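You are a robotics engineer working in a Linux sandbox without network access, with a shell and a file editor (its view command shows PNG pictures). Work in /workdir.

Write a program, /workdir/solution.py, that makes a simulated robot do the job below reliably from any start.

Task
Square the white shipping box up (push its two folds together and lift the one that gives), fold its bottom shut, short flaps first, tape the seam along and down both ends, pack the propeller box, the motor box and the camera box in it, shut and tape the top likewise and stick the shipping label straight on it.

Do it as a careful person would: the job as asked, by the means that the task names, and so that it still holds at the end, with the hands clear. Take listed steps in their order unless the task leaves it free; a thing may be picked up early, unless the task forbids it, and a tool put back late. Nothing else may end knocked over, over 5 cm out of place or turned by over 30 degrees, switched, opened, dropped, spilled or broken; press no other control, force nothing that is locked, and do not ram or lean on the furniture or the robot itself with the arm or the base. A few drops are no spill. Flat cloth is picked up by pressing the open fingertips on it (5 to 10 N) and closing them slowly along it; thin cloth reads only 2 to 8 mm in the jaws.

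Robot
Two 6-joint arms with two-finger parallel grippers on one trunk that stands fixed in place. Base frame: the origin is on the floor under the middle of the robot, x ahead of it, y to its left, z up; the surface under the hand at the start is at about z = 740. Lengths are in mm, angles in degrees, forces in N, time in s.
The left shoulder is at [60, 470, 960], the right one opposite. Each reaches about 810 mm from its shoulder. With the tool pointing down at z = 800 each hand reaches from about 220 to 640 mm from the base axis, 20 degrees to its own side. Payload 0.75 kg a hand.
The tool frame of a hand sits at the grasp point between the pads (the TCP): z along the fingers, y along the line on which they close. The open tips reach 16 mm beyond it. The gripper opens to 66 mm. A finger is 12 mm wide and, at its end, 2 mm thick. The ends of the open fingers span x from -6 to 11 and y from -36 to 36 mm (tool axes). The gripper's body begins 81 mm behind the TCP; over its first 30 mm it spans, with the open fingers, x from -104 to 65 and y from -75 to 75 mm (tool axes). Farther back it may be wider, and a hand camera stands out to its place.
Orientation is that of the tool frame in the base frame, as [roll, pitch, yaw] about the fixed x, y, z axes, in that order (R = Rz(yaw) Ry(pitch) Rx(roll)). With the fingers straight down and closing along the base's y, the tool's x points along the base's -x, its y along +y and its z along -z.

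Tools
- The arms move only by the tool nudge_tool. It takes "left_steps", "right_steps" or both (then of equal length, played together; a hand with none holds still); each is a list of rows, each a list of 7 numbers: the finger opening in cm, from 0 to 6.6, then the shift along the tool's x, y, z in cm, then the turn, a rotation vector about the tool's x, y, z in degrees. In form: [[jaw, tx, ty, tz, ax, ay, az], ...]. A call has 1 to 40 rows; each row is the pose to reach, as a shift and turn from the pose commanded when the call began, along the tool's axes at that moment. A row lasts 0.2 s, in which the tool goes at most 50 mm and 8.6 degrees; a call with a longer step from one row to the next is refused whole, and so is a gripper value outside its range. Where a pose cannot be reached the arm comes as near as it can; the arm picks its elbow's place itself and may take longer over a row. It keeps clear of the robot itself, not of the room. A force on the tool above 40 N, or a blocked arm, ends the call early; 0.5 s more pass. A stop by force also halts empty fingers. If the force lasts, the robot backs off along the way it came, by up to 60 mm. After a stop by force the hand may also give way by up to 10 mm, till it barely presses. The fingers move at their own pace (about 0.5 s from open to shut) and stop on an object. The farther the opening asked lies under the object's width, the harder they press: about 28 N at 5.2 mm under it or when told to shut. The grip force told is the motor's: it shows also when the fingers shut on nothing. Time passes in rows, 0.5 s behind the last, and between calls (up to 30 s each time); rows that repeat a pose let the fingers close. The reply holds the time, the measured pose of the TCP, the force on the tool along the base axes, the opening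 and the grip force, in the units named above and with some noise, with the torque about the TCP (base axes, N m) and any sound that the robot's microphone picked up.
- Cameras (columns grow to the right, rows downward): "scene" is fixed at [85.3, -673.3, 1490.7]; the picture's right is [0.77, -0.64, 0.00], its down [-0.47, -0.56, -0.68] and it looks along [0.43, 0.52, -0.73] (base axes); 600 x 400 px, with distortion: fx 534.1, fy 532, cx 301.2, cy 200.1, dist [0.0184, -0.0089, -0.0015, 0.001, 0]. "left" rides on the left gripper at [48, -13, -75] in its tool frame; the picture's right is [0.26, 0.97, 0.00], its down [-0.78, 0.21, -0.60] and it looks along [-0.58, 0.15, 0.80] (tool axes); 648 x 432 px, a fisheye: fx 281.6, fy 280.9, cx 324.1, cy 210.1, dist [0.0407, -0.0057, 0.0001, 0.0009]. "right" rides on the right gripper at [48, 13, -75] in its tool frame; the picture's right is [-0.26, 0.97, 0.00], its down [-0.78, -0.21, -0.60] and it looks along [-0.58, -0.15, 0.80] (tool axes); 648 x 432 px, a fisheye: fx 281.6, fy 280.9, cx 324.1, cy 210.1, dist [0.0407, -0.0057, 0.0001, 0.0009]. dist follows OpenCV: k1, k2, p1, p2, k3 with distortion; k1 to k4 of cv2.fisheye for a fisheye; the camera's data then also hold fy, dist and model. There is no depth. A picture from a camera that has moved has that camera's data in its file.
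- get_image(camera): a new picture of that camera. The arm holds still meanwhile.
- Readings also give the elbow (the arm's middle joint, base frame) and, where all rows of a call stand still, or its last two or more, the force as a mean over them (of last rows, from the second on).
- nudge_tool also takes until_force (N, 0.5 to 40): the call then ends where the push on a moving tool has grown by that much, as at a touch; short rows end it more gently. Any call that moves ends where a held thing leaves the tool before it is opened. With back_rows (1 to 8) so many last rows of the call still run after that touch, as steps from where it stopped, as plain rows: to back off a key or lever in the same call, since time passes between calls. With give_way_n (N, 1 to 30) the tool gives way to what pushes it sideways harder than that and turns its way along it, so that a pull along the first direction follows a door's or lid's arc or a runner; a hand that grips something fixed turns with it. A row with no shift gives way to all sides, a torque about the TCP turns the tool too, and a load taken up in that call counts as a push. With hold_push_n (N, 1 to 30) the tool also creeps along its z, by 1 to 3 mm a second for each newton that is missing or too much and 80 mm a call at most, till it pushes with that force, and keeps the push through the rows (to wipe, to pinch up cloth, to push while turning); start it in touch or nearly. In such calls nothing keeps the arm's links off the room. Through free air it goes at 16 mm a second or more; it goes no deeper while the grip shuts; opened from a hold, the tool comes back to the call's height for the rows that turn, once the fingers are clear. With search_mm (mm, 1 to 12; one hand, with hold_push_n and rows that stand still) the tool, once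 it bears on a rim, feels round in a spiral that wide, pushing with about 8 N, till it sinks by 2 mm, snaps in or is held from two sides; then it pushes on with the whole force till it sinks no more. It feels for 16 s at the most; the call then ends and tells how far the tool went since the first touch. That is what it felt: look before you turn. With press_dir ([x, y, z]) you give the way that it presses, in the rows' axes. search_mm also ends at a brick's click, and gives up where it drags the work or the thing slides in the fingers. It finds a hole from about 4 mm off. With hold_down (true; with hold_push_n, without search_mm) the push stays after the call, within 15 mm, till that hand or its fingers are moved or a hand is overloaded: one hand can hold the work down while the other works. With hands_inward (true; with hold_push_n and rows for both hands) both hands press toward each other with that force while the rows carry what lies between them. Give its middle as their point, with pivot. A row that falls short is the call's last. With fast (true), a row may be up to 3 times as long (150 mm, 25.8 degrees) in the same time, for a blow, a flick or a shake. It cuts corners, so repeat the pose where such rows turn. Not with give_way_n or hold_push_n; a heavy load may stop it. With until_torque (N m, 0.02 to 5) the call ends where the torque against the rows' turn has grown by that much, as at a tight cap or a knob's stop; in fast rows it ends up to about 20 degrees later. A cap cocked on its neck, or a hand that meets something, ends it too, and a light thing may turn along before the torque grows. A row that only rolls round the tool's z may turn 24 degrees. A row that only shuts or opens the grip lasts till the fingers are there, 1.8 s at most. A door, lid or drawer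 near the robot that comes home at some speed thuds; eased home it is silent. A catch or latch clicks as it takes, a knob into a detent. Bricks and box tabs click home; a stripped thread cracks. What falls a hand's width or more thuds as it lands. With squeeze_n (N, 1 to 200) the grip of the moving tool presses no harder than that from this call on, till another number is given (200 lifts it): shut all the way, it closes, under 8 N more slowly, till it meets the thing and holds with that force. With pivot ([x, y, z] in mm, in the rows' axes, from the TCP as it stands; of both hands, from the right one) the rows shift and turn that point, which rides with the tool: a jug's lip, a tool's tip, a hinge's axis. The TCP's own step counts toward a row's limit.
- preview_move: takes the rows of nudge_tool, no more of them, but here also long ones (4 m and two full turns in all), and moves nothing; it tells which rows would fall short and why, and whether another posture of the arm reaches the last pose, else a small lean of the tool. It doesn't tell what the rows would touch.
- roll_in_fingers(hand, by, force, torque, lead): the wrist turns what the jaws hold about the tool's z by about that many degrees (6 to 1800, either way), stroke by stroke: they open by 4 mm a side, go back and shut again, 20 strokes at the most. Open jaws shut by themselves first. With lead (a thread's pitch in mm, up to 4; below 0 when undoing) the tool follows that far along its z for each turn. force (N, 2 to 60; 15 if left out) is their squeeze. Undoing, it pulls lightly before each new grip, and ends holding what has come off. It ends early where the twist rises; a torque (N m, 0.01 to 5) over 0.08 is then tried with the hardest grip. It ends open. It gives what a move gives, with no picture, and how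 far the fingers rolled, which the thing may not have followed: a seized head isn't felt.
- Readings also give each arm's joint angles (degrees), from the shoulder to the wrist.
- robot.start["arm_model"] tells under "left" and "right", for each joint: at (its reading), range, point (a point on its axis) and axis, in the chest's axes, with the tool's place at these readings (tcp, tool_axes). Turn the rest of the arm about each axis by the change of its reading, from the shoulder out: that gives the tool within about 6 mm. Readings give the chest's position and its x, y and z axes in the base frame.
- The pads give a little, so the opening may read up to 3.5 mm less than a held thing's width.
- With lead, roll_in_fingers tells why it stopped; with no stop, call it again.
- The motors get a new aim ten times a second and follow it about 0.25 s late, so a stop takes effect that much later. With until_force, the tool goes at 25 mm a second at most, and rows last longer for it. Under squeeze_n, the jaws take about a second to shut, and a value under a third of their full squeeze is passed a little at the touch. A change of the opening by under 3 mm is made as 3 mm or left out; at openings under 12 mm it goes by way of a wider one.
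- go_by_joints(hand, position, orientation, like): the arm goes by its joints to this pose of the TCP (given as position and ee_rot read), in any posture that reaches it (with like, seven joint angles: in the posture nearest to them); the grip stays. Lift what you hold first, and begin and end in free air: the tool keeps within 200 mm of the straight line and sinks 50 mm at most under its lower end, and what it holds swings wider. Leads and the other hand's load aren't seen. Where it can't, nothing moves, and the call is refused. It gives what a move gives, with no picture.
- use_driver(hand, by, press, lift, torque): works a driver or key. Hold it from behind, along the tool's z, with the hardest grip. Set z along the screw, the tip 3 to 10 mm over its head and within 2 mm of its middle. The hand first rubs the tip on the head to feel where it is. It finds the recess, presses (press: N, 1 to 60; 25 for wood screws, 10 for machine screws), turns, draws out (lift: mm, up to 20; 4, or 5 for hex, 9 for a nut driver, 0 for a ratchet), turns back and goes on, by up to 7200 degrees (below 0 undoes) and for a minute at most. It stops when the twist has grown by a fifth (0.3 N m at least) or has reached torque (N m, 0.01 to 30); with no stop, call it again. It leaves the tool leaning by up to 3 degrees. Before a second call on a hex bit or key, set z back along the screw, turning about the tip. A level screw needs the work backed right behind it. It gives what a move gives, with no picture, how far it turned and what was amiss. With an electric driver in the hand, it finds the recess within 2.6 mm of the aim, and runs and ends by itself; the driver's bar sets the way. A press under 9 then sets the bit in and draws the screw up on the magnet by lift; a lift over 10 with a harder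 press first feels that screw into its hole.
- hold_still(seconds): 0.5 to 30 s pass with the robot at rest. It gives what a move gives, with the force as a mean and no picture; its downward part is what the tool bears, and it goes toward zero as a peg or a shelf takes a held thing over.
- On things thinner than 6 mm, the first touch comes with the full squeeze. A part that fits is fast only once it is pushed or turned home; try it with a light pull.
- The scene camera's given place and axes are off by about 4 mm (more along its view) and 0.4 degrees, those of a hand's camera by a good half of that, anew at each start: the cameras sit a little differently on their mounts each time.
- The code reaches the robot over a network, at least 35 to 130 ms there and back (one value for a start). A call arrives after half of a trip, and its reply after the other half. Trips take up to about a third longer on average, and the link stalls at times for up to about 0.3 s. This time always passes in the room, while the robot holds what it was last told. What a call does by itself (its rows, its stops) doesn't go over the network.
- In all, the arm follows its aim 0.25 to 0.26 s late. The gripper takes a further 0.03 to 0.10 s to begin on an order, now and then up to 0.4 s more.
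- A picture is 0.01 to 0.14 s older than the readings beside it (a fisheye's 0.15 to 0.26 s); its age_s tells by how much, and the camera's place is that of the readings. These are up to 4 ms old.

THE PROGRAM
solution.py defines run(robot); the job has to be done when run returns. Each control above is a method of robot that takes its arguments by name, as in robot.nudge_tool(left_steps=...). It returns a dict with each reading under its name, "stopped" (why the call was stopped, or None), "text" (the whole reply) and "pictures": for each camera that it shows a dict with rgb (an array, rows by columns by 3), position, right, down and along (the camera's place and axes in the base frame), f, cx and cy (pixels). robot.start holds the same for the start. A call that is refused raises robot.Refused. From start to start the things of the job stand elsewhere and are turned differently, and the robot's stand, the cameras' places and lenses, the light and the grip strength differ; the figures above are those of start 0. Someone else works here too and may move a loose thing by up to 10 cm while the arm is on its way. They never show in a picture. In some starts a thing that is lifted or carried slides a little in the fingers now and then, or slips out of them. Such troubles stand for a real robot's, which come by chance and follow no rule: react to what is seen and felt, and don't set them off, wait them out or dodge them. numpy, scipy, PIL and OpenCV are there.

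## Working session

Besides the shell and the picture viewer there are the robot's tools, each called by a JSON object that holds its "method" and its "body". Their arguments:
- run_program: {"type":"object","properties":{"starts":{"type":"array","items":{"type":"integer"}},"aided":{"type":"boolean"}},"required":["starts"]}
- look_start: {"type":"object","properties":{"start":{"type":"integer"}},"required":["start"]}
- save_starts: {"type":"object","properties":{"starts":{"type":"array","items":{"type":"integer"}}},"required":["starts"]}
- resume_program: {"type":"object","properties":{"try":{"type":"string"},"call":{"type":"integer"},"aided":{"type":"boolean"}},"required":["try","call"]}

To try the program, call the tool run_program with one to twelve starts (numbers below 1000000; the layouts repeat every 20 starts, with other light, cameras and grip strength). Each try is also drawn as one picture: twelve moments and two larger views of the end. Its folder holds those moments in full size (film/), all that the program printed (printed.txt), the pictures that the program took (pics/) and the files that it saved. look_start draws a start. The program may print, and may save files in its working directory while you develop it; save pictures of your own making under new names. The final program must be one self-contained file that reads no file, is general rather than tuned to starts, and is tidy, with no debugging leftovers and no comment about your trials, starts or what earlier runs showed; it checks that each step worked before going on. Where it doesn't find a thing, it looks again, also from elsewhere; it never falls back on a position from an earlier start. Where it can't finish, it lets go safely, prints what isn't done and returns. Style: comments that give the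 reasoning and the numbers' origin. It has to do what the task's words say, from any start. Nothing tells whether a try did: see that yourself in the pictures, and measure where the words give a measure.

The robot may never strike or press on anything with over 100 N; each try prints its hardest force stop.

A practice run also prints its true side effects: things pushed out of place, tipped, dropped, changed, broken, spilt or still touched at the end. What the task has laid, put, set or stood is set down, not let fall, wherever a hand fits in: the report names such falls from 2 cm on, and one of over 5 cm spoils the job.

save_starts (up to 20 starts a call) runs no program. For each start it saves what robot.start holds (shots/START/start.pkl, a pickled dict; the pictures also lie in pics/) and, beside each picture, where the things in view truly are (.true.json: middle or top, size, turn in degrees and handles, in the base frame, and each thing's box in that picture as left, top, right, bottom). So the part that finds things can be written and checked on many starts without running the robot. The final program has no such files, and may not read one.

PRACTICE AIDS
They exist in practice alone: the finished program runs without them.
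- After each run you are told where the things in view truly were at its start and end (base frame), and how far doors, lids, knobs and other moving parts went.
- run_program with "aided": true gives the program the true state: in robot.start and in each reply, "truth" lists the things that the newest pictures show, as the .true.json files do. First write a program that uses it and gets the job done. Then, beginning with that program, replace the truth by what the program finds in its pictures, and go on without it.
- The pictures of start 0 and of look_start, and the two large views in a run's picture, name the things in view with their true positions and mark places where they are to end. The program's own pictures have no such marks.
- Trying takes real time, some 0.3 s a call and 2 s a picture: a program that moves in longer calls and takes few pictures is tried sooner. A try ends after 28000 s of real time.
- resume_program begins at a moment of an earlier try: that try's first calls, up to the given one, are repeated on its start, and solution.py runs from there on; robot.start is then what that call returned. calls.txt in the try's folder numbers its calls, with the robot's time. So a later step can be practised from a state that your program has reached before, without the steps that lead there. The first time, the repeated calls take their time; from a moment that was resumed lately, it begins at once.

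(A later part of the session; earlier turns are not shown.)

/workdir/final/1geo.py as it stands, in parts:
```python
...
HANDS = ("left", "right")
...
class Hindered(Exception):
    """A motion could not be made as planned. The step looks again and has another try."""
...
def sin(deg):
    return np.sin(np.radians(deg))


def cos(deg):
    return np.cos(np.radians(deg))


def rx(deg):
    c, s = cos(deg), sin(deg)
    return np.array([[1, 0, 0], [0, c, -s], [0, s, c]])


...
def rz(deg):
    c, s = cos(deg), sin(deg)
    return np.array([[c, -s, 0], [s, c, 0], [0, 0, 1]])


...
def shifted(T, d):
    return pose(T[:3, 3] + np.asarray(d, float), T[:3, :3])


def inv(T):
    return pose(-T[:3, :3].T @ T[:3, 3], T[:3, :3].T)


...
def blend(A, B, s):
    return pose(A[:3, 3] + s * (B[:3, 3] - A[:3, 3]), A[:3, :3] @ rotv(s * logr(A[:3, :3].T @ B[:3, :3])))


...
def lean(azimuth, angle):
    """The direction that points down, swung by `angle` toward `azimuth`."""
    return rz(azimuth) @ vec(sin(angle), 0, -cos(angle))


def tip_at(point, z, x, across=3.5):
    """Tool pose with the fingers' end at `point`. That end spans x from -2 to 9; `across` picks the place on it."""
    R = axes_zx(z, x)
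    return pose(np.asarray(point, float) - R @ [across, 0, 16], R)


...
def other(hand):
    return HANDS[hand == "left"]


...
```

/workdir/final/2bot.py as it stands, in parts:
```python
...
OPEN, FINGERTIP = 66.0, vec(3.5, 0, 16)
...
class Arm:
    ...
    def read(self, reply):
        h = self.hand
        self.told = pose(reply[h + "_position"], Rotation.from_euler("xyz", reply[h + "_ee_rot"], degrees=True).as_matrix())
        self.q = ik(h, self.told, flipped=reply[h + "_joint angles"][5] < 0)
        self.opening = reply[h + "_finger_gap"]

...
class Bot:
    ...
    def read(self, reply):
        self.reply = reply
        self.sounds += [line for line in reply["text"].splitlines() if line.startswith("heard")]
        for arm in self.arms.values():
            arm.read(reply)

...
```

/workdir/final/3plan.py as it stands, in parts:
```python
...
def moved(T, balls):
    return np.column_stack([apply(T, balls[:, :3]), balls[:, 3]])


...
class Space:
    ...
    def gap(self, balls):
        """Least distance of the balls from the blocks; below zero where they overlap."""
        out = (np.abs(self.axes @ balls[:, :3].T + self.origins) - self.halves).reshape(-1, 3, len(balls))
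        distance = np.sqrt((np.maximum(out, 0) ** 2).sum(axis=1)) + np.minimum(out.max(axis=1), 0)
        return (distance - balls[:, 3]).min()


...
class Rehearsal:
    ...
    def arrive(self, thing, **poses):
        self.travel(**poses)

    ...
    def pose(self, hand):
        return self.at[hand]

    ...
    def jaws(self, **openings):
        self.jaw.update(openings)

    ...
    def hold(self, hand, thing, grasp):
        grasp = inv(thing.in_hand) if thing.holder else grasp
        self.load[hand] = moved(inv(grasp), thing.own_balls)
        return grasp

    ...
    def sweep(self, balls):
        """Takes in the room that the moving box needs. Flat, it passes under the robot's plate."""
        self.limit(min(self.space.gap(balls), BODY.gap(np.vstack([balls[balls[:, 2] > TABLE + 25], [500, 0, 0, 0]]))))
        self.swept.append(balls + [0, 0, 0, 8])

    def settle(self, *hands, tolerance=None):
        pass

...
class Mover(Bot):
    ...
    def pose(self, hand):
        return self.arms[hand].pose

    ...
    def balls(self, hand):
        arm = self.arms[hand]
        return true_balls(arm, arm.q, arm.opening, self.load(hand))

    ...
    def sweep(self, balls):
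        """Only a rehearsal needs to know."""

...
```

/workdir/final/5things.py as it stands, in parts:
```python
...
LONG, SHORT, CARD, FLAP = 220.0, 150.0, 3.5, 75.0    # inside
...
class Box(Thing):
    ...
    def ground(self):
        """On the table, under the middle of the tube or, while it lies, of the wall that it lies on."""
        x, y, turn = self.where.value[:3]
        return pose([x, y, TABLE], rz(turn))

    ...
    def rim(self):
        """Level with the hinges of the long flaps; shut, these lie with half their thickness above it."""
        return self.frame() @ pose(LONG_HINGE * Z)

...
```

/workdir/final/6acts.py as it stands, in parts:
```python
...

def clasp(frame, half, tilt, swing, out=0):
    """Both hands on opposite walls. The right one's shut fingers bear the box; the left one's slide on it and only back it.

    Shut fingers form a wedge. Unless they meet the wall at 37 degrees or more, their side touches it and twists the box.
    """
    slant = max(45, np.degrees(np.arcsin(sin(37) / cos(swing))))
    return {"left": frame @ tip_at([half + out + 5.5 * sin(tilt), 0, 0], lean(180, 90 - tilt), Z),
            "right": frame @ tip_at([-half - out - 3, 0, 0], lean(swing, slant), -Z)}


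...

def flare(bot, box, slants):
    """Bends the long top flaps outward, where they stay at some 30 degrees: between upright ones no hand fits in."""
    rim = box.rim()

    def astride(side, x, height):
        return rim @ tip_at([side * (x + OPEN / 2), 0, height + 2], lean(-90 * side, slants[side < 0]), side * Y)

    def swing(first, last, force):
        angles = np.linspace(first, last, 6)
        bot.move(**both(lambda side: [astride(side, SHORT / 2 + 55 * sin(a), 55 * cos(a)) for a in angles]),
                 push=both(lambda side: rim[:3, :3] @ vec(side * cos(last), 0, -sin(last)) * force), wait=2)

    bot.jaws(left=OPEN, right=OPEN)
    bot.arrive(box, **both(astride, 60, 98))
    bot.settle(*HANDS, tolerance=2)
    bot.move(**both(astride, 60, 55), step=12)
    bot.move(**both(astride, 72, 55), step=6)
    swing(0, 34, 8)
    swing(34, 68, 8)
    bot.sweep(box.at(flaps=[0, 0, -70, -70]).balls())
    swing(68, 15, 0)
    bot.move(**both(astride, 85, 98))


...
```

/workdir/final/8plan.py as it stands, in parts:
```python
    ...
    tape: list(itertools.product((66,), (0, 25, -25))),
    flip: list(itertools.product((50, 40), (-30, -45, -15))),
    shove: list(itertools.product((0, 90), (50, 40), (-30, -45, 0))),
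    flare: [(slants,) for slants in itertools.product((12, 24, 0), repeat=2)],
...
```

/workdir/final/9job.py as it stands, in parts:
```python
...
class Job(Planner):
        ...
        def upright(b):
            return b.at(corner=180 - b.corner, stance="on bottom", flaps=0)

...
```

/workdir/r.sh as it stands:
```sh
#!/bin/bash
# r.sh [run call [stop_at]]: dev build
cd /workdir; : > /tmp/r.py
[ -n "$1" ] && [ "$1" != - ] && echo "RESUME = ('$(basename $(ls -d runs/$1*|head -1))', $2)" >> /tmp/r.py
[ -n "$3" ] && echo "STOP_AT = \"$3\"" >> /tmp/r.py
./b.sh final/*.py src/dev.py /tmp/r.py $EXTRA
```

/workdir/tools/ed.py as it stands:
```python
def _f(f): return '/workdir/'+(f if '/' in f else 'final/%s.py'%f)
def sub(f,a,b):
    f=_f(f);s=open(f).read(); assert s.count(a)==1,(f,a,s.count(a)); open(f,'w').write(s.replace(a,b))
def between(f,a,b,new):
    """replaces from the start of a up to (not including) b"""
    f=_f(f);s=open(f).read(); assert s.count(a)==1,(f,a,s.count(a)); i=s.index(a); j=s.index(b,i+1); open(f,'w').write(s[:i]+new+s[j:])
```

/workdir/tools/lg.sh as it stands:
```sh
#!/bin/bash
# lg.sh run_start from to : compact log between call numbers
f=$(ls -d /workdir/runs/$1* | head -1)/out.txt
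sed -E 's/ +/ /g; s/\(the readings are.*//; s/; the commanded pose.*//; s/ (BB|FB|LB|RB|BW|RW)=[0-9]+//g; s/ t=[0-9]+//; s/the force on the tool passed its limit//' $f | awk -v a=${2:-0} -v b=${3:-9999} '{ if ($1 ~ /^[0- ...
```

{"method": "resume_program", "body": {"try": "141_start54", "call": 665, "aided": true}}

```text
start 54: the program ran to its end; ended at 1942 s after 579 calls; force stops 0; side effects: none; picture: runs/142_start54/film.png
truly, at the start (base frame, mm): white shipping box middle [430.0, -138.0, 742.0], turned -109.0 degrees; propeller box middle [443.0, 187.0, 755.0], turned -87.0 degrees; white shipping box inside top [388.0, -123.0, 818.0], turned -109.0 degrees; motor box middle [370.0, 142.0, 760.0], turned -103.0 degrees; camera box middle [352.0, 234.0, 757.0], turned -54.0 degrees; shipping label middle [584.0, 155.0, 815.0], turned -101.0 degrees; white shipping box left bottom flap middle [362.0, -77.0, 748.0], turned to 0.0 degrees (shut 90.0, open 0.0); white shipping box front bottom flap middle [347.0, -109.0, 742.0], turned to 0.0 degrees (shut 90.0, open 0.0); white shipping box left wall middle [442.0, -105.0, 748.0], turned to 2.0 degrees (shut 90.0, open 0.0); white shipping box back bottom flap middle [297.0, -250.0, 751.0], turned to 0.0 degrees (shut 90.0, open 0.0); white shipping box back wall middle [381.0, -280.0, 751.0], turned to 178.0 degrees (shut 90.0, open 0.0); white shipping box left top flap middle [522.0, -133.0, 748.0], turned to 0.0 degrees (shut 90.0, open 0.0); label feeder middle [609.0, 150.0, 777.0], turned -101.0 degrees; white shipping box front top flap middle [514.0, -168.0, 742.0], turned to 0.0 degrees (shut 90.0, open 0.0); white shipping box back top flap middle [465.0, -309.0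, 751.0], turned to 0.0 degrees (shut 90.0, open 0.0); green clip-in battery middle [430.0, 547.0, 754.0], turned -90.0 degrees
truly, at the end (base frame, mm): white shipping box middle [324.0, -172.0, 794.0], turned 145.0 degrees; shipping label middle [584.0, 155.0, 815.0], turned -101.0 degrees; white shipping box left top flap middle [426.0, -151.0, 840.0], turned to 89.7 degrees (shut 90.0, open 0.0); white shipping box front top flap middle [347.0, -140.0, 845.0], turned to 89.5 degrees (shut 90.0, open 0.0); white shipping box right top flap middle [307.0, -63.0, 840.0], turned to 90.2 degrees (shut 90.0, open 0.0); white shipping box left wall middle [457.0, -172.0, 793.0], turned to 87.4 degrees (shut 90.0, open 0.0); white shipping box right wall middle [275.0, -42.0, 793.0], turned to 87.4 degrees (shut 90.0, open 0.0); white shipping box back top flap middle [386.0, -73.0, 845.0], turned to 88.5 degrees (shut 90.0, open 0.0); white shipping box back wall middle [408.0, -43.0, 792.0], turned to 92.6 degrees (shut 90.0, open 0.0); blue tape gun middle [432.0, -623.0, 769.0], turned 9.0 degrees; leaflet middle [759.0, -183.0, 873.0], turned -91.0 degrees
truly, parts that move: white shipping box left bottom flap turns from 90 (shut) to 0 (open) degrees: 0 at the start, -0.5 to 152.1 on the way, 89.7 at the end; white shipping box front bottom flap turns from 90 (shut) to 0 (open) degrees: 0 at the start, -1.5 to 90.3 on the way, 89.3 at the end; white shipping box left wall turns from 90 (shut) to 0 (open) degrees: 2 at the start, 2 to 130.6 on the way, 87.4 at the end; white shipping box back bottom flap turns from 90 (shut) to 0 (open) degrees: 0 at the start, -2.1 to 90.4 on the way, 89.2 at the end; white shipping box back wall turns from 90 (shut) to 0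 (open) degrees: 178 at the start, 49.4 to 178 on the way, 92.6 at the end; white shipping box left top flap turns from 90 (shut) to 0 (open) degrees: 0 at the start, -0.1 to 152.3 on the way, 89.7 at the end; white shipping box front top flap turns from 90 (shut) to 0 (open) degrees: 0 at the start, -68.9 to 90.4 on the way, 89.5 at the end; white shipping box back top flap turns from 90 (shut) to 0 (open) degrees: 0 at the start, -62.4 to 90.4 on the way, 88.5 at the end
```

```bash
cd /workdir; W=170 tools/lg.sh 142_start54 | grep -v share
```

```text
STEP 665 stick the label on cpu=1
 MODE 18 (0, 50, -30) off [3.4 5.4] 0.3 (room 6) [4.3 4.3] 0.1 (room 5)
 MODE 12 (0, 50, -30) off [3.6 5.6] 0.2 (room 6) [2.5 4. ] 0.0 (room 5)
 MODE 18 (0, 60, -30) off [3.4 4.6] 0.2 (room 6) [3.7 1.8] -0.1 (room 5)
 MODE 12 (0, 60, -45) off no room [2. 1.4] -0.9 (room 6)
 MODE 18 (0, 60, -15) off no room no room
 MODE 18 (0, 60, 0) off [ 2.3 -23.2] -0.1 (room 10) [-0.2 1.4] 0.2 (room 11)
 MODE 18 (0, 60, 30) off [ 3.9 -3.6] 0.5 (room 13) [ 4.4 -6.3] 0.5 (room 11)
 call 1032 STOP ["left hand out of reach, approached as far as the arm can: row 20 (row 20: the arm would meet the robot's body; short by "]
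 MODE 12 (90, 60, -45) off [3.9 1.7] -3.1 (room -2) [ 4.2 -3.9] -3.5 (room 1)
 call 1097 STOP ["left hand out of reach, approached as far as the arm can: row 1 (row 1: the arm would meet the robot's body; short by 5."]
 call 1098 STOP ["left hand out of reach, approached as far as the arm can: row 1 (row 1: the arm would meet the robot's body; short by 6."]
 call 1099 STOP ["left hand out of reach, approached as far as the arm can: row 1 (row 1: the arm would meet the robot's body; short by 6."]
 call 1100 STOP ["left hand out of reach, approached as far as the arm can: row 1 (row 1: the arm would meet the robot's body; short by 5."]
 MODE 18 (90, 60, -45) off [4.2 0.5] -3.0 (room -2) [3.7 0.1] -3.3 (room 2)
 call 1158 STOP ["left hand out of reach, approached as far as the arm can: row 1 (row 1: the arm would meet the robot's body; short by 15"]
 MODE 12 (90, 60, -30) off [1.3 0.6] -2.2 (room -2) [-2.4 3.8] -1.6 (room -0)
 MODE 18 (90, 60, -30) off [8. 2.6] 0.1 (room -2) [-1.2 4.6] -1.7 (room -0)
END 1244 cpu=23
```

```bash
cd /workdir; python3 - <<'E'
p='/workdir/final/6acts.py'; s=open(p).read()
a=s.index('def clasp(frame'); b=s.index('def flare(')
new='''class Clasp:
    """Both hands on opposite walls, pressing toward each other. The right one's shut fingers bear the box, but only with a
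    corner, so they are swung to the side. The left one's slide on the wall and just back it.
    """

    def __init__(self, bot, half, force, tilt, swing):
        self.bot, self.half, self.force, self.tilt, self.swing = bot, half, force, tilt, swing

    def poses(self, frame, out=0):
        # Shut fingers form a wedge. Unless they meet the wall at 37 degrees or more, their side touches it and twists the box.
        slant = max(45, np.degrees(np.arcsin(sin(37) / cos(self.swing))))
        return {"left": frame @ tip_at([self.half + out + 5.5 * sin(self.tilt), 0, 0], lean(180, 90 - self.tilt), Z),
                "right": frame @ tip_at([-self.half - out - 3, 0, 0], lean(self.swing, slant), -Z)}

    def move(self, frames, share=1, step=8):
        for poses in map(self.poses, frames):
            self.bot.move(**poses, squeeze=share * self.force, step=step, turn=5)
            wanted, found = (gap(at["left"], at["right"])[0] for at in (poses, {h: self.bot.pose(h) for h in HANDS}))
            if found < wanted - 14:
                raise Hindered("the box is not between the hands")

    def take(self, box, frame, opening):
        self.bot.jaws(left=opening, right=0)
        self.bot.arrive(box, **self.poses(frame, 25))
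        self.bot.settle(*HANDS)
        self.bot.move(**self.poses(frame), step=5)
        for share in (1 / 3, 2 / 3, 1):
            self.move([frame], share)

    def set_down(self, frame):
        low = shifted(frame, -3 * Z)
        self.move([low], step=4)
        # Shut fingers can cling to the wall and draw the box after them.
        self.bot.jaws(right=12)
        self.bot.move(**{h: [T] * 4 for h, T in self.poses(low).items()})
        self.bot.move(**self.poses(frame, 25), step=6)


def flip(bot, box, aside, *way):
    """Turns the box over in its place. Lifted below its centre of weight, it rolls over its flaps and comes to hang upright.

    The fingertips take it 25 mm below that centre and `aside` of it. Up to 5 mm aside, friction would keep it from tipping.
    """
    def at(height, y=aside):
        return box.ground() @ pose([0, y, height])

    # With the joints' friction, 18 N just stays under the force stop.
    clasp = Clasp(bot, SHORT / 2 + CARD, 18, *way)
    clasp.take(box, at(87), 24)
    for roll in range(20, 270, 30):
        bot.sweep(moved(at(min(87 + 2 * roll, 150)) @ pose(R=rx(roll)) @ inv(at(87)), box.balls()))
    # If it hangs askew, its low edge lands first. It is then laid down about that edge.
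    clasp.move([at(height) for height in (105, 120, 135, 150, 165)] + [at(130, -25), at(112, -12), at(101, -5)])
    clasp.set_down(at(93, 0))


def shove(bot, box, target, turn, *way):
    """Carries the box between the hands, by its long walls or (turn 90) by its ends, once its flaps give no hold."""
    # Flared flaps would be in the way of hands at the long walls.
    turn = 90 if box.flaps.value.min() < -10 else turn
    start, end = (b.rim() @ pose(-28 * Z, rz(turn)) for b in (box, target or box))
    clasp = Clasp(bot, (LONG / 2 if turn else SHORT / 2) + CARD, 13, *way)
    clasp.take(box, start, OPEN)
    frames = [shifted(blend(start, end, s), 9 * Z) for s in np.linspace(0, 1, 7)]
    clasp.move(frames)
    for T in frames[2::2]:
        bot.sweep(moved(T @ inv(start), box.balls()))
    clasp.set_down(end)


'''
open(p,'w').write(s[:a]+new+s[b:])
exec(open('/workdir/tools/ed.py').read())
sub('8plan','flip: list(itertools.product((50, 40), (-30, -45, -15))),','flip: list(itertools.product((50, 40), (-30, -45))),')
sub('8plan','shove: list(itertools.product((0, 90), (50, 40), (-30, -45, 0))),','shove: list(itertools.product((0, 90), (55, 42, 65), (-30, -45, 30))),')
E
EXTRA="" ./r.sh; cat tools/fa.sh; (python3 tools/sv7.py > /tmp/sv7.txt 2>&1 &)
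```

```text
built 2559
#!/bin/bash
# fa.sh layouts... : offline planning on two CPUs; details in v/f_N.txt
cd /workdir; export OMP_NUM_THREADS=1 OPENBLAS_NUM_THREADS=1
printf '%s\n' "$@" | xargs -P2 -I{} sh -c 'V=1 timeout ${T:-400} python3 tools/feas.py {} > v/f_{}.txt 2>&1'
for k in "$@"; do grep -h "^[0-9]* [0-9]*s \|While\|Error" v/f_$k.txt | sed -E 's/ \.//g' | cut -c1-220; done
```

{"method": "run_program", "body": {"starts": [56,57,58,59], "aided": true}}

```text
start 56: the program ran to its end; ended at 1403 s after 798 calls; force stops 0; side effects: none; picture: runs/143_start56/film.png
truly, at the start (base frame, mm): white shipping box middle [268.0, -135.0, 742.0], turned -85.0 degrees; propeller box middle [319.0, 203.0, 755.0], turned 20.0 degrees; white shipping box inside top [224.0, -139.0, 818.0], turned -85.0 degrees; motor box middle [366.0, 47.0, 760.0], turned -63.0 degrees; camera box middle [246.0, 84.0, 757.0], turned -117.0 degrees; shipping label middle [539.0, 61.0, 815.0], turned -104.0 degrees; white shipping box back top flap middle [371.0, -275.0, 751.0], turned to 0.0 degrees (shut 90.0, open 0.0); label feeder middle [564.0, 54.0, 777.0], turned -104.0 degrees; white shipping box back wall middle [282.0, -284.0, 751.0], turned to 178.0 degrees (shut 90.0, open 0.0); white shipping box right top flap middle [370.0, -311.0, 744.0], turned to -0.0 degrees (shut 90.0, open 0.0); white shipping box front top flap middle [356.0, -126.0, 742.0], turned to 0.0 degrees (shut 90.0, open 0.0); white shipping box left top flap middle [349.0, -91.0, 748.0], turned to 0.0 degrees (shut 90.0, open 0.0); white shipping box right wall middle [286.0, -319.0, 744.0], turned to 2.0 degrees (shut 90.0, open 0.0); white shipping box left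 wall middle [265.0, -100.0, 748.0], turned to 2.0 degrees (shut 90.0, open 0.0); white shipping box back bottom flap middle [194.0, -292.0, 751.0], turned to 0.0 degrees (shut 90.0, open 0.0); white shipping box right bottom flap middle [201.0, -327.0, 744.0], turned to -0.0 degrees (shut 90.0, open 0.0)
truly, at the end (base frame, mm): white shipping box middle [358.0, -141.0, 793.0], turned 129.0 degrees; shipping label middle [445.0, -75.0, 845.0], turned -139.0 degrees; green clip-in battery middle [330.0, 447.0, 754.0], turned -90.0 degrees; nose camera middle [232.0, 480.0, 750.0], turned -90.0 degrees; blue tape gun middle [371.0, -605.0, 769.0], turned 5.0 degrees; purple flight controller middle [230.0, 550.0, 745.0], turned -90.0 degrees; top plate middle [333.0, 540.0, 747.0], turned -90.0 degrees; red trainer propeller middle [481.0, 500.0, 750.0], turned 0.0 degrees; speed controller deck middle [275.0, 660.0, 752.0], turned -90.0 degrees; white shipping box front top flap middle [388.0, -117.0, 843.0], turned to 90.1 degrees (shut 90.0, open 0.0); white shipping box left top flap middle [464.0, -150.0, 839.0], turned to 89.8 degrees (shut 90.0, open 0.0)
truly, parts that move: white shipping box back top flap turns from 90 (shut) to 0 (open) degrees: 0 at the start, -61.5 to 90.3 on the way, 90.1 at the end; white shipping box back wall turns from 90 (shut) to 0 (open) degrees: 178 at the start, 48.9 to 178 on the way, 90.3 at the end; white shipping box right top flap turns from 90 (shut) to 0 (open) degrees: -0 at the start, -0.7 to 150.6 on the way, 89.8 at the end; white shipping box front top flap turns from 90 (shut) to 0 (open) degrees: 0 at the start, -66.2 to 90.3 on the way, 90.1 at the end; white shipping box left top flap turns from 90 (shut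) to 0 (open) degrees: 0 at the start, -0.6 to 144.8 on the way, 89.8 at the end; white shipping box right wall turns from 90 (shut) to 0 (open) degrees: 2 at the start, 2 to 131.1 on the way, 89.7 at the end; white shipping box left wall turns from 90 (shut) to 0 (open) degrees: 2 at the start, 2 to 131.1 on the way, 89.7 at the end; white shipping box back bottom flap turns from 90 (shut) to 0 (open) degrees: 0 at the start, -1.5 to 90.4 on the way, 90 at the end
While trying to tape the bottom: the tape gun has left the fingers.
The box is packed, taped and labelled.

start 57: the program ran to its end; ended at 1300 s after 767 calls; force stops 0; side effects: none; picture: runs/143_start57/film.png
truly, at the start (base frame, mm): white shipping box middle [424.0, -123.0, 742.0], turned -94.0 degrees; propeller box middle [468.0, 99.0, 755.0], turned -77.0 degrees; white shipping box inside top [379.0, -120.0, 818.0], turned -94.0 degrees; motor box middle [343.0, 87.0, 760.0], turned 97.0 degrees; camera box middle [447.0, 239.0, 757.0], turned 53.0 degrees; shipping label middle [559.0, 136.0, 815.0], turned -85.0 degrees; white shipping box front bottom flap middle [335.0, -117.0, 742.0], turned to 0.0 degrees (shut 90.0, open 0.0); white shipping box left bottom flap middle [341.0, -83.0, 748.0], turned to 0.0 degrees (shut 90.0, open 0.0); white shipping box back bottom flap middle [326.0, -267.0, 751.0], turned to 0.0 degrees (shut 90.0, open 0.0); white shipping box left wall middle [426.0, -88.0, 748.0], turned to 2.0 degrees (shut 90.0, open 0.0); white shipping box back wall middle [415.0, -273.0, 751.0], turned to 178.0 degrees (shut 90.0, open 0.0); white shipping box right bottom flap middle [328.0, -302.0, 744.0], turned to -0.0 degrees (shut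 90.0, open 0.0); white shipping box right wall middle [412.0, -308.0, 744.0], turned to 2.0 degrees (shut 90.0, open 0.0); white shipping box left top flap middle [511.0, -93.0, 748.0], turned to 0.0 degrees (shut 90.0, open 0.0); white shipping box front top flap middle [513.0, -129.0, 742.0], turned to 0.0 degrees (shut 90.0, open 0.0); white shipping box back top flap middle [503.0, -278.0, 751.0], turned to 0.0 degrees (shut 90.0, open 0.0)
truly, at the end (base frame, mm): white shipping box middle [393.0, -135.0, 793.0], turned 138.0 degrees; shipping label middle [467.0, -54.0, 845.0], turned -130.0 degrees; nose camera middle [332.0, 530.0, 750.0], turned -90.0 degrees; blue tape gun middle [455.0, -495.0, 769.0], turned 11.0 degrees; green clip-in battery middle [430.0, 497.0, 754.0], turned -90.0 degrees; purple flight controller middle [330.0, 600.0, 745.0], turned -90.0 degrees; top plate middle [433.0, 590.0, 747.0], turned -90.0 degrees
truly, parts that move: white shipping box front bottom flap turns from 90 (shut) to 0 (open) degrees: 0 at the start, -1.5 to 90.4 on the way, 90 at the end; white shipping box left bottom flap turns from 90 (shut) to 0 (open) degrees: 0 at the start, -0.7 to 152.6 on the way, 89.7 at the end; white shipping box back bottom flap turns from 90 (shut) to 0 (open) degrees: 0 at the start, -1.6 to 90.4 on the way, 90 at the end; white shipping box left wall turns from 90 (shut) to 0 (open) degrees: 2 at the start, 2 to 131.6 on the way, 87.4 at the end; white shipping box back wall turns from 90 (shut) to 0 (open) degrees: 178 at the start, 48.4 to 178 on the way, 92.6 at the end; white shipping box right bottom flap turns from 90 (shut) to 0 (open) degrees: -0 at the start, -0.9 to 154.6 on the way, 89.8 at the end; white shipping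 box right wall turns from 90 (shut) to 0 (open) degrees: 2 at the start, 2 to 131.6 on the way, 87.4 at the end; white shipping box left top flap turns from 90 (shut) to 0 (open) degrees: 0 at the start, -0.1 to 154.1 on the way, 91.3 at the end
While trying to open the flat box: the propeller box seems to have been moved.
The box is packed, taped and labelled.

start 58: the program ran to its end; ended at 1402 s after 846 calls; force stops 0; side effects: none; picture: runs/143_start58/film.png
truly, at the start (base frame, mm): white shipping box middle [329.0, -228.0, 742.0], turned -108.0 degrees; propeller box middle [343.0, -44.0, 755.0], turned 21.0 degrees; white shipping box inside top [287.0, -214.0, 818.0], turned -108.0 degrees; motor box middle [221.0, -29.0, 760.0], turned 99.0 degrees; camera box middle [371.0, 141.0, 757.0], turned 17.0 degrees; shipping label middle [495.0, 66.0, 815.0], turned -55.0 degrees; white shipping box left wall middle [340.0, -195.0, 748.0], turned to 2.0 degrees (shut 90.0, open 0.0); white shipping box left top flap middle [421.0, -221.0, 748.0], turned to 0.0 degrees (shut 90.0, open 0.0); white shipping box front top flap middle [414.0, -255.0, 742.0], turned to 0.0 degrees (shut 90.0, open 0.0); white shipping box left bottom flap middle [259.0, -168.0, 748.0], turned to 0.0 degrees (shut 90.0, open 0.0); white shipping box front bottom flap middle [245.0, -201.0, 742.0], turned to 0.0 degrees (shut 90.0, open 0.0); white shipping box back wall middle [283.0, -371.0, 751.0], turned to 178.0 degrees (shut 90.0, open 0.0); white shipping box back top flap middle [368.0, -398.0, 751.0], turned to 0.0 degrees (shut 90.0, open 0.0); white shipping box back bottom flap middle [199.0, -343.0, 751.0], turned to 0.0 degrees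 (shut 90.0, open 0.0); label feeder middle [516.0, 81.0, 777.0], turned -55.0 degrees; leaflet middle [666.0, -277.0, 873.0], turned -104.0 degrees
truly, at the end (base frame, mm): white shipping box middle [307.0, -244.0, 793.0], turned 134.0 degrees; shipping label middle [384.0, -167.0, 845.0], turned -135.0 degrees; green clip-in battery middle [330.0, 447.0, 754.0], turned -90.0 degrees; nose camera middle [232.0, 480.0, 750.0], turned -90.0 degrees; white shipping box front top flap middle [334.0, -218.0, 843.0], turned to 90.1 degrees (shut 90.0, open 0.0); white shipping box left top flap middle [411.0, -242.0, 839.0], turned to 89.8 degrees (shut 90.0, open 0.0); purple flight controller middle [230.0, 550.0, 745.0], turned -90.0 degrees; top plate middle [333.0, 540.0, 747.0], turned -90.0 degrees; blue tape gun middle [429.0, -589.0, 769.0], turned -1.0 degrees; white shipping box left wall middle [438.0, -269.0, 793.0], turned to 87.9 degrees (shut 90.0, open 0.0); red trainer propeller middle [481.0, 500.0, 750.0], turned 0.0 degrees; white shipping box back top flap middle [386.0, -160.0, 843.0], turned to 90.1 degrees (shut 90.0, open 0.0); white shipping box right top flap middle [309.0, -135.0, 839.0], turned to 89.8 degrees (shut 90.0, open 0.0); speed controller deck middle [275.0, 660.0, 752.0], turned -90.0 degrees
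truly, parts that move: white shipping box left wall turns from 90 (shut) to 0 (open) degrees: 2 at the start, 2 to 130.2 on the way, 87.9 at the end; white shipping box left top flap turns from 90 (shut) to 0 (open) degrees: 0 at the start, -0.6 to 153.1 on the way, 89.8 at the end; white shipping box front top flap turns from 90 (shut) to 0 (open) degrees: 0 at the start, -66.3 to 90.3 on the way, 90.1 at the end; white shipping box left bottom flap turns from 90 (shut) to 0 (open) degrees: 0 at the start, -0.2 to 155.8 on the way, 89.7 at the end; white shipping box front bottom flap turns from 90 (shut) to 0 (open) degrees: 0 at the start, -1.7 to 90.5 on the way, 89.9 at the end; white shipping box back wall turns from 90 (shut) to 0 (open) degrees: 178 at the start, 49.8 to 178 on the way, 92.1 at the end; white shipping box back top flap turns from 90 (shut) to 0 (open) degrees: 0 at the start, -66.9 to 90.3 on the way, 90.1 at the end; white shipping box back bottom flap turns from 90 (shut) to 0 (open) degrees: 0 at the start, -1.9 to 90.6 on the way, 90 at the end
The box is packed, taped and labelled.

start 59: the program ran to its end; ended at 1573 s after 844 calls; force stops 2, the hardest at 40 N; side effects: parcel left is still touched; picture: runs/143_start59/film.png
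truly, at the start (base frame, mm): propeller box middle [526.0, 59.0, 755.0], turned 62.0 degrees; white shipping box inside top [444.0, -234.0, 818.0], turned -82.0 degrees; motor box middle [366.0, -2.0, 760.0], turned -138.0 degrees; camera box middle [384.0, 172.0, 757.0], turned 84.0 degrees; shipping label middle [635.0, 107.0, 815.0], turned -82.0 degrees; speed controller deck middle [425.0, 660.0, 752.0], turned -90.0 degrees; purple flight controller middle [380.0, 550.0, 745.0], turned -90.0 degrees; gold thumb nut middle [375.0, 781.0, 747.0], turned -90.0 degrees; top plate middle [483.0, 540.0, 747.0], turned -90.0 degrees; gold thumb nut middle [375.0, 837.0, 747.0], turned -90.0 degrees; nose camera middle [382.0, 480.0, 750.0], turned -90.0 degrees; white shipping box left bottom flap middle [399.0, -205.0, 748.0], turned to 0.0 degrees (shut 90.0, open 0.0); white shipping box front bottom flap middle [401.0, -240.0, 742.0], turned to 0.0 degrees (shut 90.0, open 0.0); white shipping box left wall middle [483.0, -193.0, 748.0], turned to 2.0 degrees (shut 90.0, open 0.0); white shipping box back bottom flap middle [422.0, -389.0, 751.0], turned to 0.0 degrees (shut 90.0, open 0.0); gold thumb nut middle [375.0, 893.0, 747.0], turned -90.0 degrees
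truly, at the end (base frame, mm): white shipping box middle [284.0, 29.0, 863.0], turned 3.0 degrees; propeller box middle [412.0, 279.0, 755.0], turned 0.0 degrees; white shipping box inside top [268.0, 106.0, 905.0], turned 3.0 degrees; motor box middle [470.0, 199.0, 760.0], turned -90.0 degrees; shipping label middle [635.0, 107.0, 815.0], turned -82.0 degrees; white shipping box back bottom flap middle [271.0, 145.0, 912.0], turned to 88.9 degrees (shut 90.0, open 0.0); white shipping box back wall middle [283.0, 183.0, 862.0], turned to 92.6 degrees (shut 90.0, open 0.0); white shipping box right bottom flap middle [342.0, 111.0, 926.0], turned to 91.7 degrees (shut 90.0, open 0.0); white shipping box left bottom flap middle [200.0, 101.0, 888.0], turned to 90.2 degrees (shut 90.0, open 0.0); nose camera middle [382.0, 480.0, 750.0], turned -90.0 degrees; white shipping box right wall middle [391.0, 111.0, 893.0], turned to 87.4 degrees (shut 90.0, open 0.0); white shipping box front bottom flap middle [268.0, 67.0, 911.0], turned to 89.7 degrees (shut 90.0, open 0.0); white shipping box back top flap middle [307.0, 182.0, 777.0], turned to 1.0 degrees (shut 90.0, open 0.0); purple flight controller middle [380.0, 550.0, 745.0], turned -90.0 degrees; white shipping box left wall middle [176.0, 101.0, 833.0], turned to 87.4 degrees (shut 90.0, open 0.0); green clip-in battery middle [480.0, 447.0, 754.0], turned -90.0 degrees
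truly, parts that move: white shipping box left bottom flap turns from 90 (shut) to 0 (open) degrees: 0 at the start, -0.6 to 154 on the way, 90.2 at the end; white shipping box front bottom flap turns from 90 (shut) to 0 (open) degrees: 0 at the start, 0 to 90.3 on the way, 89.7 at the end; white shipping box left wall turns from 90 (shut) to 0 (open) degrees: 2 at the start, 2 to 132 on the way, 87.4 at the end; white shipping box back bottom flap turns from 90 (shut) to 0 (open) degrees: 0 at the start, -1.3 to 90.4 on the way, 88.9 at the end; white shipping box back wall turns from 90 (shut) to 0 (open) degrees: 178 at the start, 48 to 178 on the way, 92.6 at the end; white shipping box left top flap turns from 90 (shut) to 0 (open) degrees: 0 at the start, 0 to 0.5 on the way, 0.4 at the end; white shipping box front top flap turns from 90 (shut) to 0 (open) degrees: 0 at the start, -0.9 to 3.2 on the way, -0.1 at the end; white shipping box back top flap turns from 90 (shut) to 0 (open) degrees: 0 at the start, -1.5 to 1.8 on the way, 1 at the end
Giving up: cannot find the shipping box. Not done: tape the bottom; turn the box over; bend the long top flaps
```

```bash
cd /workdir; W=190 tools/lg.sh 143_start59 | grep -v share | cut -c1-190; cat /tmp/sv7.txt | cut -c1-100
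```

```text
 survey 0.82 0.85 0.88 0.81 0.62 0.76 [ 485.5 -229.9 7.9 1.9] [ 0.8 0.1 -0.1 -3. -0. 1.1] [-0.7 -0.3 0. 2. 0.3 0.5]
STEP 51 lay the tape gun ready cpu=9
 51 pick tape g room 52 ()
 61 put tape g room 70 ()
 62 hold tape gun [ 521.4 -588.5 827.6] 29.4 met 0.61 | off [-2.6 -1.5 1.6] yaw 29.0 tilt 24 moved [-0.2 0. -1.6] [ 0. -18.7 0. ]
 64 hold tape gun [ 479.3 -700.4 824.9] 10.3 met 0.51 | off [-1.7 -1.4 -2.1] yaw 10.0 tilt 25 moved [ 5.6 0. -1.6] [ 0. -24. 0.]
 76 look tape gun [ 479.7 -702.3 769. ] 9.5 met 0.69 | off [-3.3 -2.3 0. ] yaw 9.0 tilt 0
STEP 76 open the flat box cpu=10
 76 pick propel room 11 ()
 87 put propel room 22 ()
 95 pick propel room 25 ()
 111 put propel room 26 ()
 119 pick motor room 33 ()
 132 put motor room 19 ()
 141 slide shippi room 24 ((-90, 40, -60, 0), (0, 0, 1)) [ 458.5 -148.9 16.9 1.9]
 161 look lying [ 456.7 -145.4 16.9 2.4] fl [0. 0. 0. 0.] met 0.80 | off [-3.3 -2.4 -0.2] yaw -73.0 tilt 0
 161 open_up shippi room 20 ()
 180 look lying [ 454. -142.1 16.4 37.3] fl [0. 0. 0. 0.] met 0.77 | off [-2. -0.1 -0.2] yaw -73.0 tilt 0 LW=36
STEP 180 stand the box bottom up cpu=15
 180 stand_up shippi room 18 (1,) [360. -87. -8. 47.3]
 196 look on flaps [354. -97.4 -8.6 48.5] fl [ 0. -1. -2. 1.] met 0.57 | off [ 0.1 -2.6 -0.5] yaw -98.0 tilt 90 LW=49
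STEP 196 square the box cpu=18
 196 carry shippi room 14 ((20, 0),) [354. -97.4 -8.6 90. ]
 217 look on flaps [350.4 -97.8 -6.5 84.9] fl [ 1. -1. 3. -5.] met 0.46 | off [ 0.2 -1.5 4.5] yaw -97.0 tilt 88 LW=85
STEP 217 square the box cpu=20
 217 carry shippi room 44 ((20, 0),) [387. -60. 10. 84.9]
 237 look on flaps [387.7 -60.4 11.4 83.3] fl [ 1. -1. -0. -0.] met 0.61 | off [-1.8 -0.8 -0.5] yaw -79.0 tilt 90 LW=84
 237 carry shippi room 23 ((0, 0),) [387.7 -60.4 11.4 90. ]
 258 look on flaps [387.4 -60.2 11.6 89.8] fl [ 0. -1. -1. -0.] met 0.60 | off [-1.8 -2.3 -0.5] yaw -79.0 tilt 90 LW=90
STEP 258 fold the bottom's short flaps cpu=22
 258 pick camera room 13 ()
 273 put camera room 17 ()
 281 carry shippi room 23 ((0, 20),) [406.1 -26.1 55.3 89.8]
 300 look on flaps [404.4 -28.2 55.3 89.3] fl [ 0. -0. 2. -1.] met 0.53 | off [-2. -1.7 -0.5] yaw -35.0 tilt 90 LW=90
 300 crease shippi room 8 ((12, 22),)
 call 314 STOP stopped in row 2 (left hand): the held thing left the tool
 325 look on flaps [402.2 -28.2 54.3 87. ] fl [86. 86. 1. -0.] met 0.69 | off [-2.7 -1.2 -0.5] yaw -36.0 tilt 90 LW=88
STEP 325 fold the bottom's long flaps cpu=39
 325 shove shippi room 23 (0, 55, -30) [429.2 -1.2 63.3 87. ]
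 356 look on flaps [425.3 2.4 63.1 87.5] fl [86. 86. 1. 2.] met 0.68 | off [-2.4 -1.5 -0.5] yaw -27.0 tilt 90 LW=87
 356 fold shippi room 39 ((35, 35),)
 375 look on flaps [423.7 0.7 63.4 87.1] fl [86. 86. 47. 46.] met 0.70 | off [-2.9 -0.2 -0.5] yaw -26.0 tilt 90 LW=87
STEP 375 tape the bottom cpu=43
 375 pick tape g room 25 ()
 388 tape shippi room 22 (66, 0)
 heard 403:rip 405:rip, rip, rip 409:rip 413:rip, rip, rip, rip 414:rip 421:rip 423:rip 427:snap
 428 put tape g room 25 ()
 448 look on flaps [425.6 1.6 63.2 87.8] fl [90. 90. 90. 89.] met 0.69 | off [-2.5 -1.6 -0.5] yaw -27.0 tilt 90 LW=87
 tape ............... ##########..... ####################################+ facing 0.66 0.12
STEP 458 tape the bottom cpu=46
 458 pick tape g room 23 ()
 469 tape shippi room 22 (66, 0)
 heard 486:rip 488:rip, rip 489:rip 492:rip 496:rip, rip, rip, rip 497:rip 504:rip 506:rip 510:snap
 511 put tape g room 23 ()
 528 look on flaps [428.8 -1.3 63.1 87.6] fl [90. 90. 90. 90.] met 0.73 | off [-2.7 -1.2 -0.5] yaw -27.0 tilt 90 LW=87
 tape ............... ##########..... ##################################### facing 0.67 0.12
STEP 538 tape the bottom cpu=49
 538 pick tape g room 20 ()
 549 tape shippi room 22 (66, 0)
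 heard 570:rip 572:rip, rip, rip 576:rip 580:rip, rip, rip, rip 581:rip 588:rip 590:rip 594:snap
 595 put tape g room 20 ()
 599 hold tape gun [ 492.9 -699.4 914.3] 10.2 met 0.78 | off [ 0.9 -1.4 -0.7] yaw 9.0 tilt 60 moved [-10.6 0. -3.7] [ 0. -1.6 0. ]
 611 look on flaps [431.8 -3.3 63.2 87.7] fl [90. 90. 90. 89.] met 0.72 | off [-2.4 -2.4 -0.5] yaw -27.0 tilt 90 LW=87
 tape ............... ###########.... ##################################### facing 0.66 0.13
STEP 621 tape the bottom cpu=53
 621 pick tape g room 18 ()
 636 tape shippi room 21 (66, 0)
 heard 653:rip 655:rip, rip, rip 659:rip 663:rip, rip, rip, rip 664:rip 670:rip 672:rip 676:snap
 677 put tape g room 17 ()
 678 hold tape gun [ 303.9 60.9 1164.3] -32.0 met 0.84 | off [-0.1 -6.1 0.3] yaw -32.0 tilt 88 moved [-5.6 0. -4. ] [ 0. -2.1 0. ]
 693 look on flaps [434.4 -5.7 63. 87.8] fl [90. 90. 90. 90.] met 0.74 | off [-2. -1.7 -0.5] yaw -27.0 tilt 90 LW=87
 tape ............... ##########..... ##################################### facing 0.66 0.13
STEP 703 tape the bottom cpu=57
 703 pick tape g room 16 ()
 715 tape shippi room 20 (66, 0)
 call 732 STOP stopped in row 5 (right hand):  at 40 N 
 call 734 STOP stopped in row 4 (right hand):  at 40 N 
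 788 put tape g room 16 ()
 789 hold tape gun [ 308.1 65.4 1163.8] -2.0 met 0.54 | off [ -4.9 -10.6 2.8] yaw 14.0 tilt 109 moved [-6.6 0. 0.6] [ 0. 11.9 0. ]
 792 hold tape gun [ 490.9 -698.2 913.6] 11.3 met 0.80 | off [-0.1 -2.2 -3.4] yaw 11.0 tilt 67 moved [-6.2 0. -4.2] [0. 5. 0.]
PRINT Giving up: cannot find the shipping box. Not done: tape the bottom; turn the box over; bend the long top flaps out; pack the propeller box; pack the motor box; pack the camera box; fol
END 844 cpu=65
20 7s [0.1 0.1 0.1 0.2 0.3 0.1 0.1 0.2] [89.3 85.3 85.9 81.9 78.7 50.5  0.  36.5] [ 180. -780.] [880
21 7s [0.2 0.1 0.1 0.2 0.2 0.2 0.2 0.3] [90.5 82.7 89.5 80.3 76.6 75.4  0.  49.4] [ 180. -780.] [870
22 7s [0.1 0.1 0.2 0.2 0.2 0.2 0.2 0.2] [85.3 88.7 81.7 81.4 70.3 80.3  0.  54. ] [ 180. -720.] [870
23 8s [0.3 0.3 0.2 0.2 0.3 0.1 0.1 0.4] [84.5 80.7 83.8 81.3 73.7 80.   0.  54.7] [ 180. -730.] [880
24 8s [0.2 0.2 0.3 0.2 0.4 0.1 0.1 0.5] [81.9 82.3 86.3 79.7 75.7 78.4  0.  45. ] [ 280. -760.] [890
25 8s [0.2 0.2 0.1 0.1 0.1 0.2 0.2 0. ] [76.  76.3 80.7 82.7 74.2 76.6  0.  53.7] [ 180. -630.] [870
26 8s [0.2 0.4 0.3 0.4 0.5 0.3 0.3 0.7] [91.  78.6 89.1 78.8 73.  78.1  0.  48.8] [ 180. -780.] [880
27 23s [0.  0.  0.  0.1 0.2 0.  0.  0.2] [88.9 89.5 87.1 82.3 79.1 78.   0.  42.4] [ 280. -770.] [89
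28 8s [0.1 0.2 0.1 0.2 0.4 0.2 0.2 0.2] [87.  87.9 87.  85.9 75.5 78.   0.  47.2] [ 230. -680.] [890
29 13s [0.  0.1 0.1 0.1 0.2 0.1 0.1 0.3] [88.1 83.9 82.2 80.6 75.4 83.5  0.  43.6] [ 230. -730.] [89
30 15s [0.2 0.2 0.2 0.3 0.5 0.3 0.3 0.3] [85.9 78.9 88.9 82.  76.2 76.8  0.  41.2] [ 230. -780.] [89
31 9s [0.1 0.1 0.1 0.1 0.4 0.1 0.1 0.2] [89.8 81.9 84.4 83.1 78.1 82.1  0.  48.3] [ 280. -690.] [890
32 9s [0.2 0.2 0.2 0.3 0.6 0.2 0.2 0.2] [91.1 81.4 89.2 84.6 77.5 77.9  0.  49.3] [ 180. -780.] [880
33 9s [0.1 0.1 0.1 0.1 0.2 0.1 0.1 0.1] [89.5 84.8 85.3 82.1 74.7 81.3  0.  43.9] [ 280. -780.] [890
34 10s [0.  0.1 0.1 0.2 0.3 0.1 0.1 0.3] [90.3 90.2 76.8 85.1 73.7 78.   0.  45.4] [ 280. -680.] [89
35 10s [0.2 0.3 0.3 0.1 0.2 0.3 0.3 0.3] [87.1 82.8 84.4 80.9 70.8 80.6  0.  51.1] [ 220. -730.] [89
36 10s [0.6 0.4 0.4 0.2 0.5 0.6 0.6 0.5] [82.4 91.4 86.7 67.3 71.9 65.2  0.  46.4] [ 180. -750.] [87
37 11s [0.1 0.1 0.2 0.2 0.4 0.1 0.1 0.3] [87.6 91.1 82.6 82.7 75.6 78.   0.  41.2] [ 280. -730.] [89
38 12s [0.9 0.7 0.8 0.9 0.9 0.9 0.9 1.3] [91.1 83.3 86.2 71.6 74.7 74.3  0.  50.2] [ 180. -770.] [87
39 34s [  0.1   0.1 179.9   0.2   0.2   0.2   0.2   0.2] [88.4 85.6 89.7 79.8 71.1 73.5  0.  43.1] [
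```

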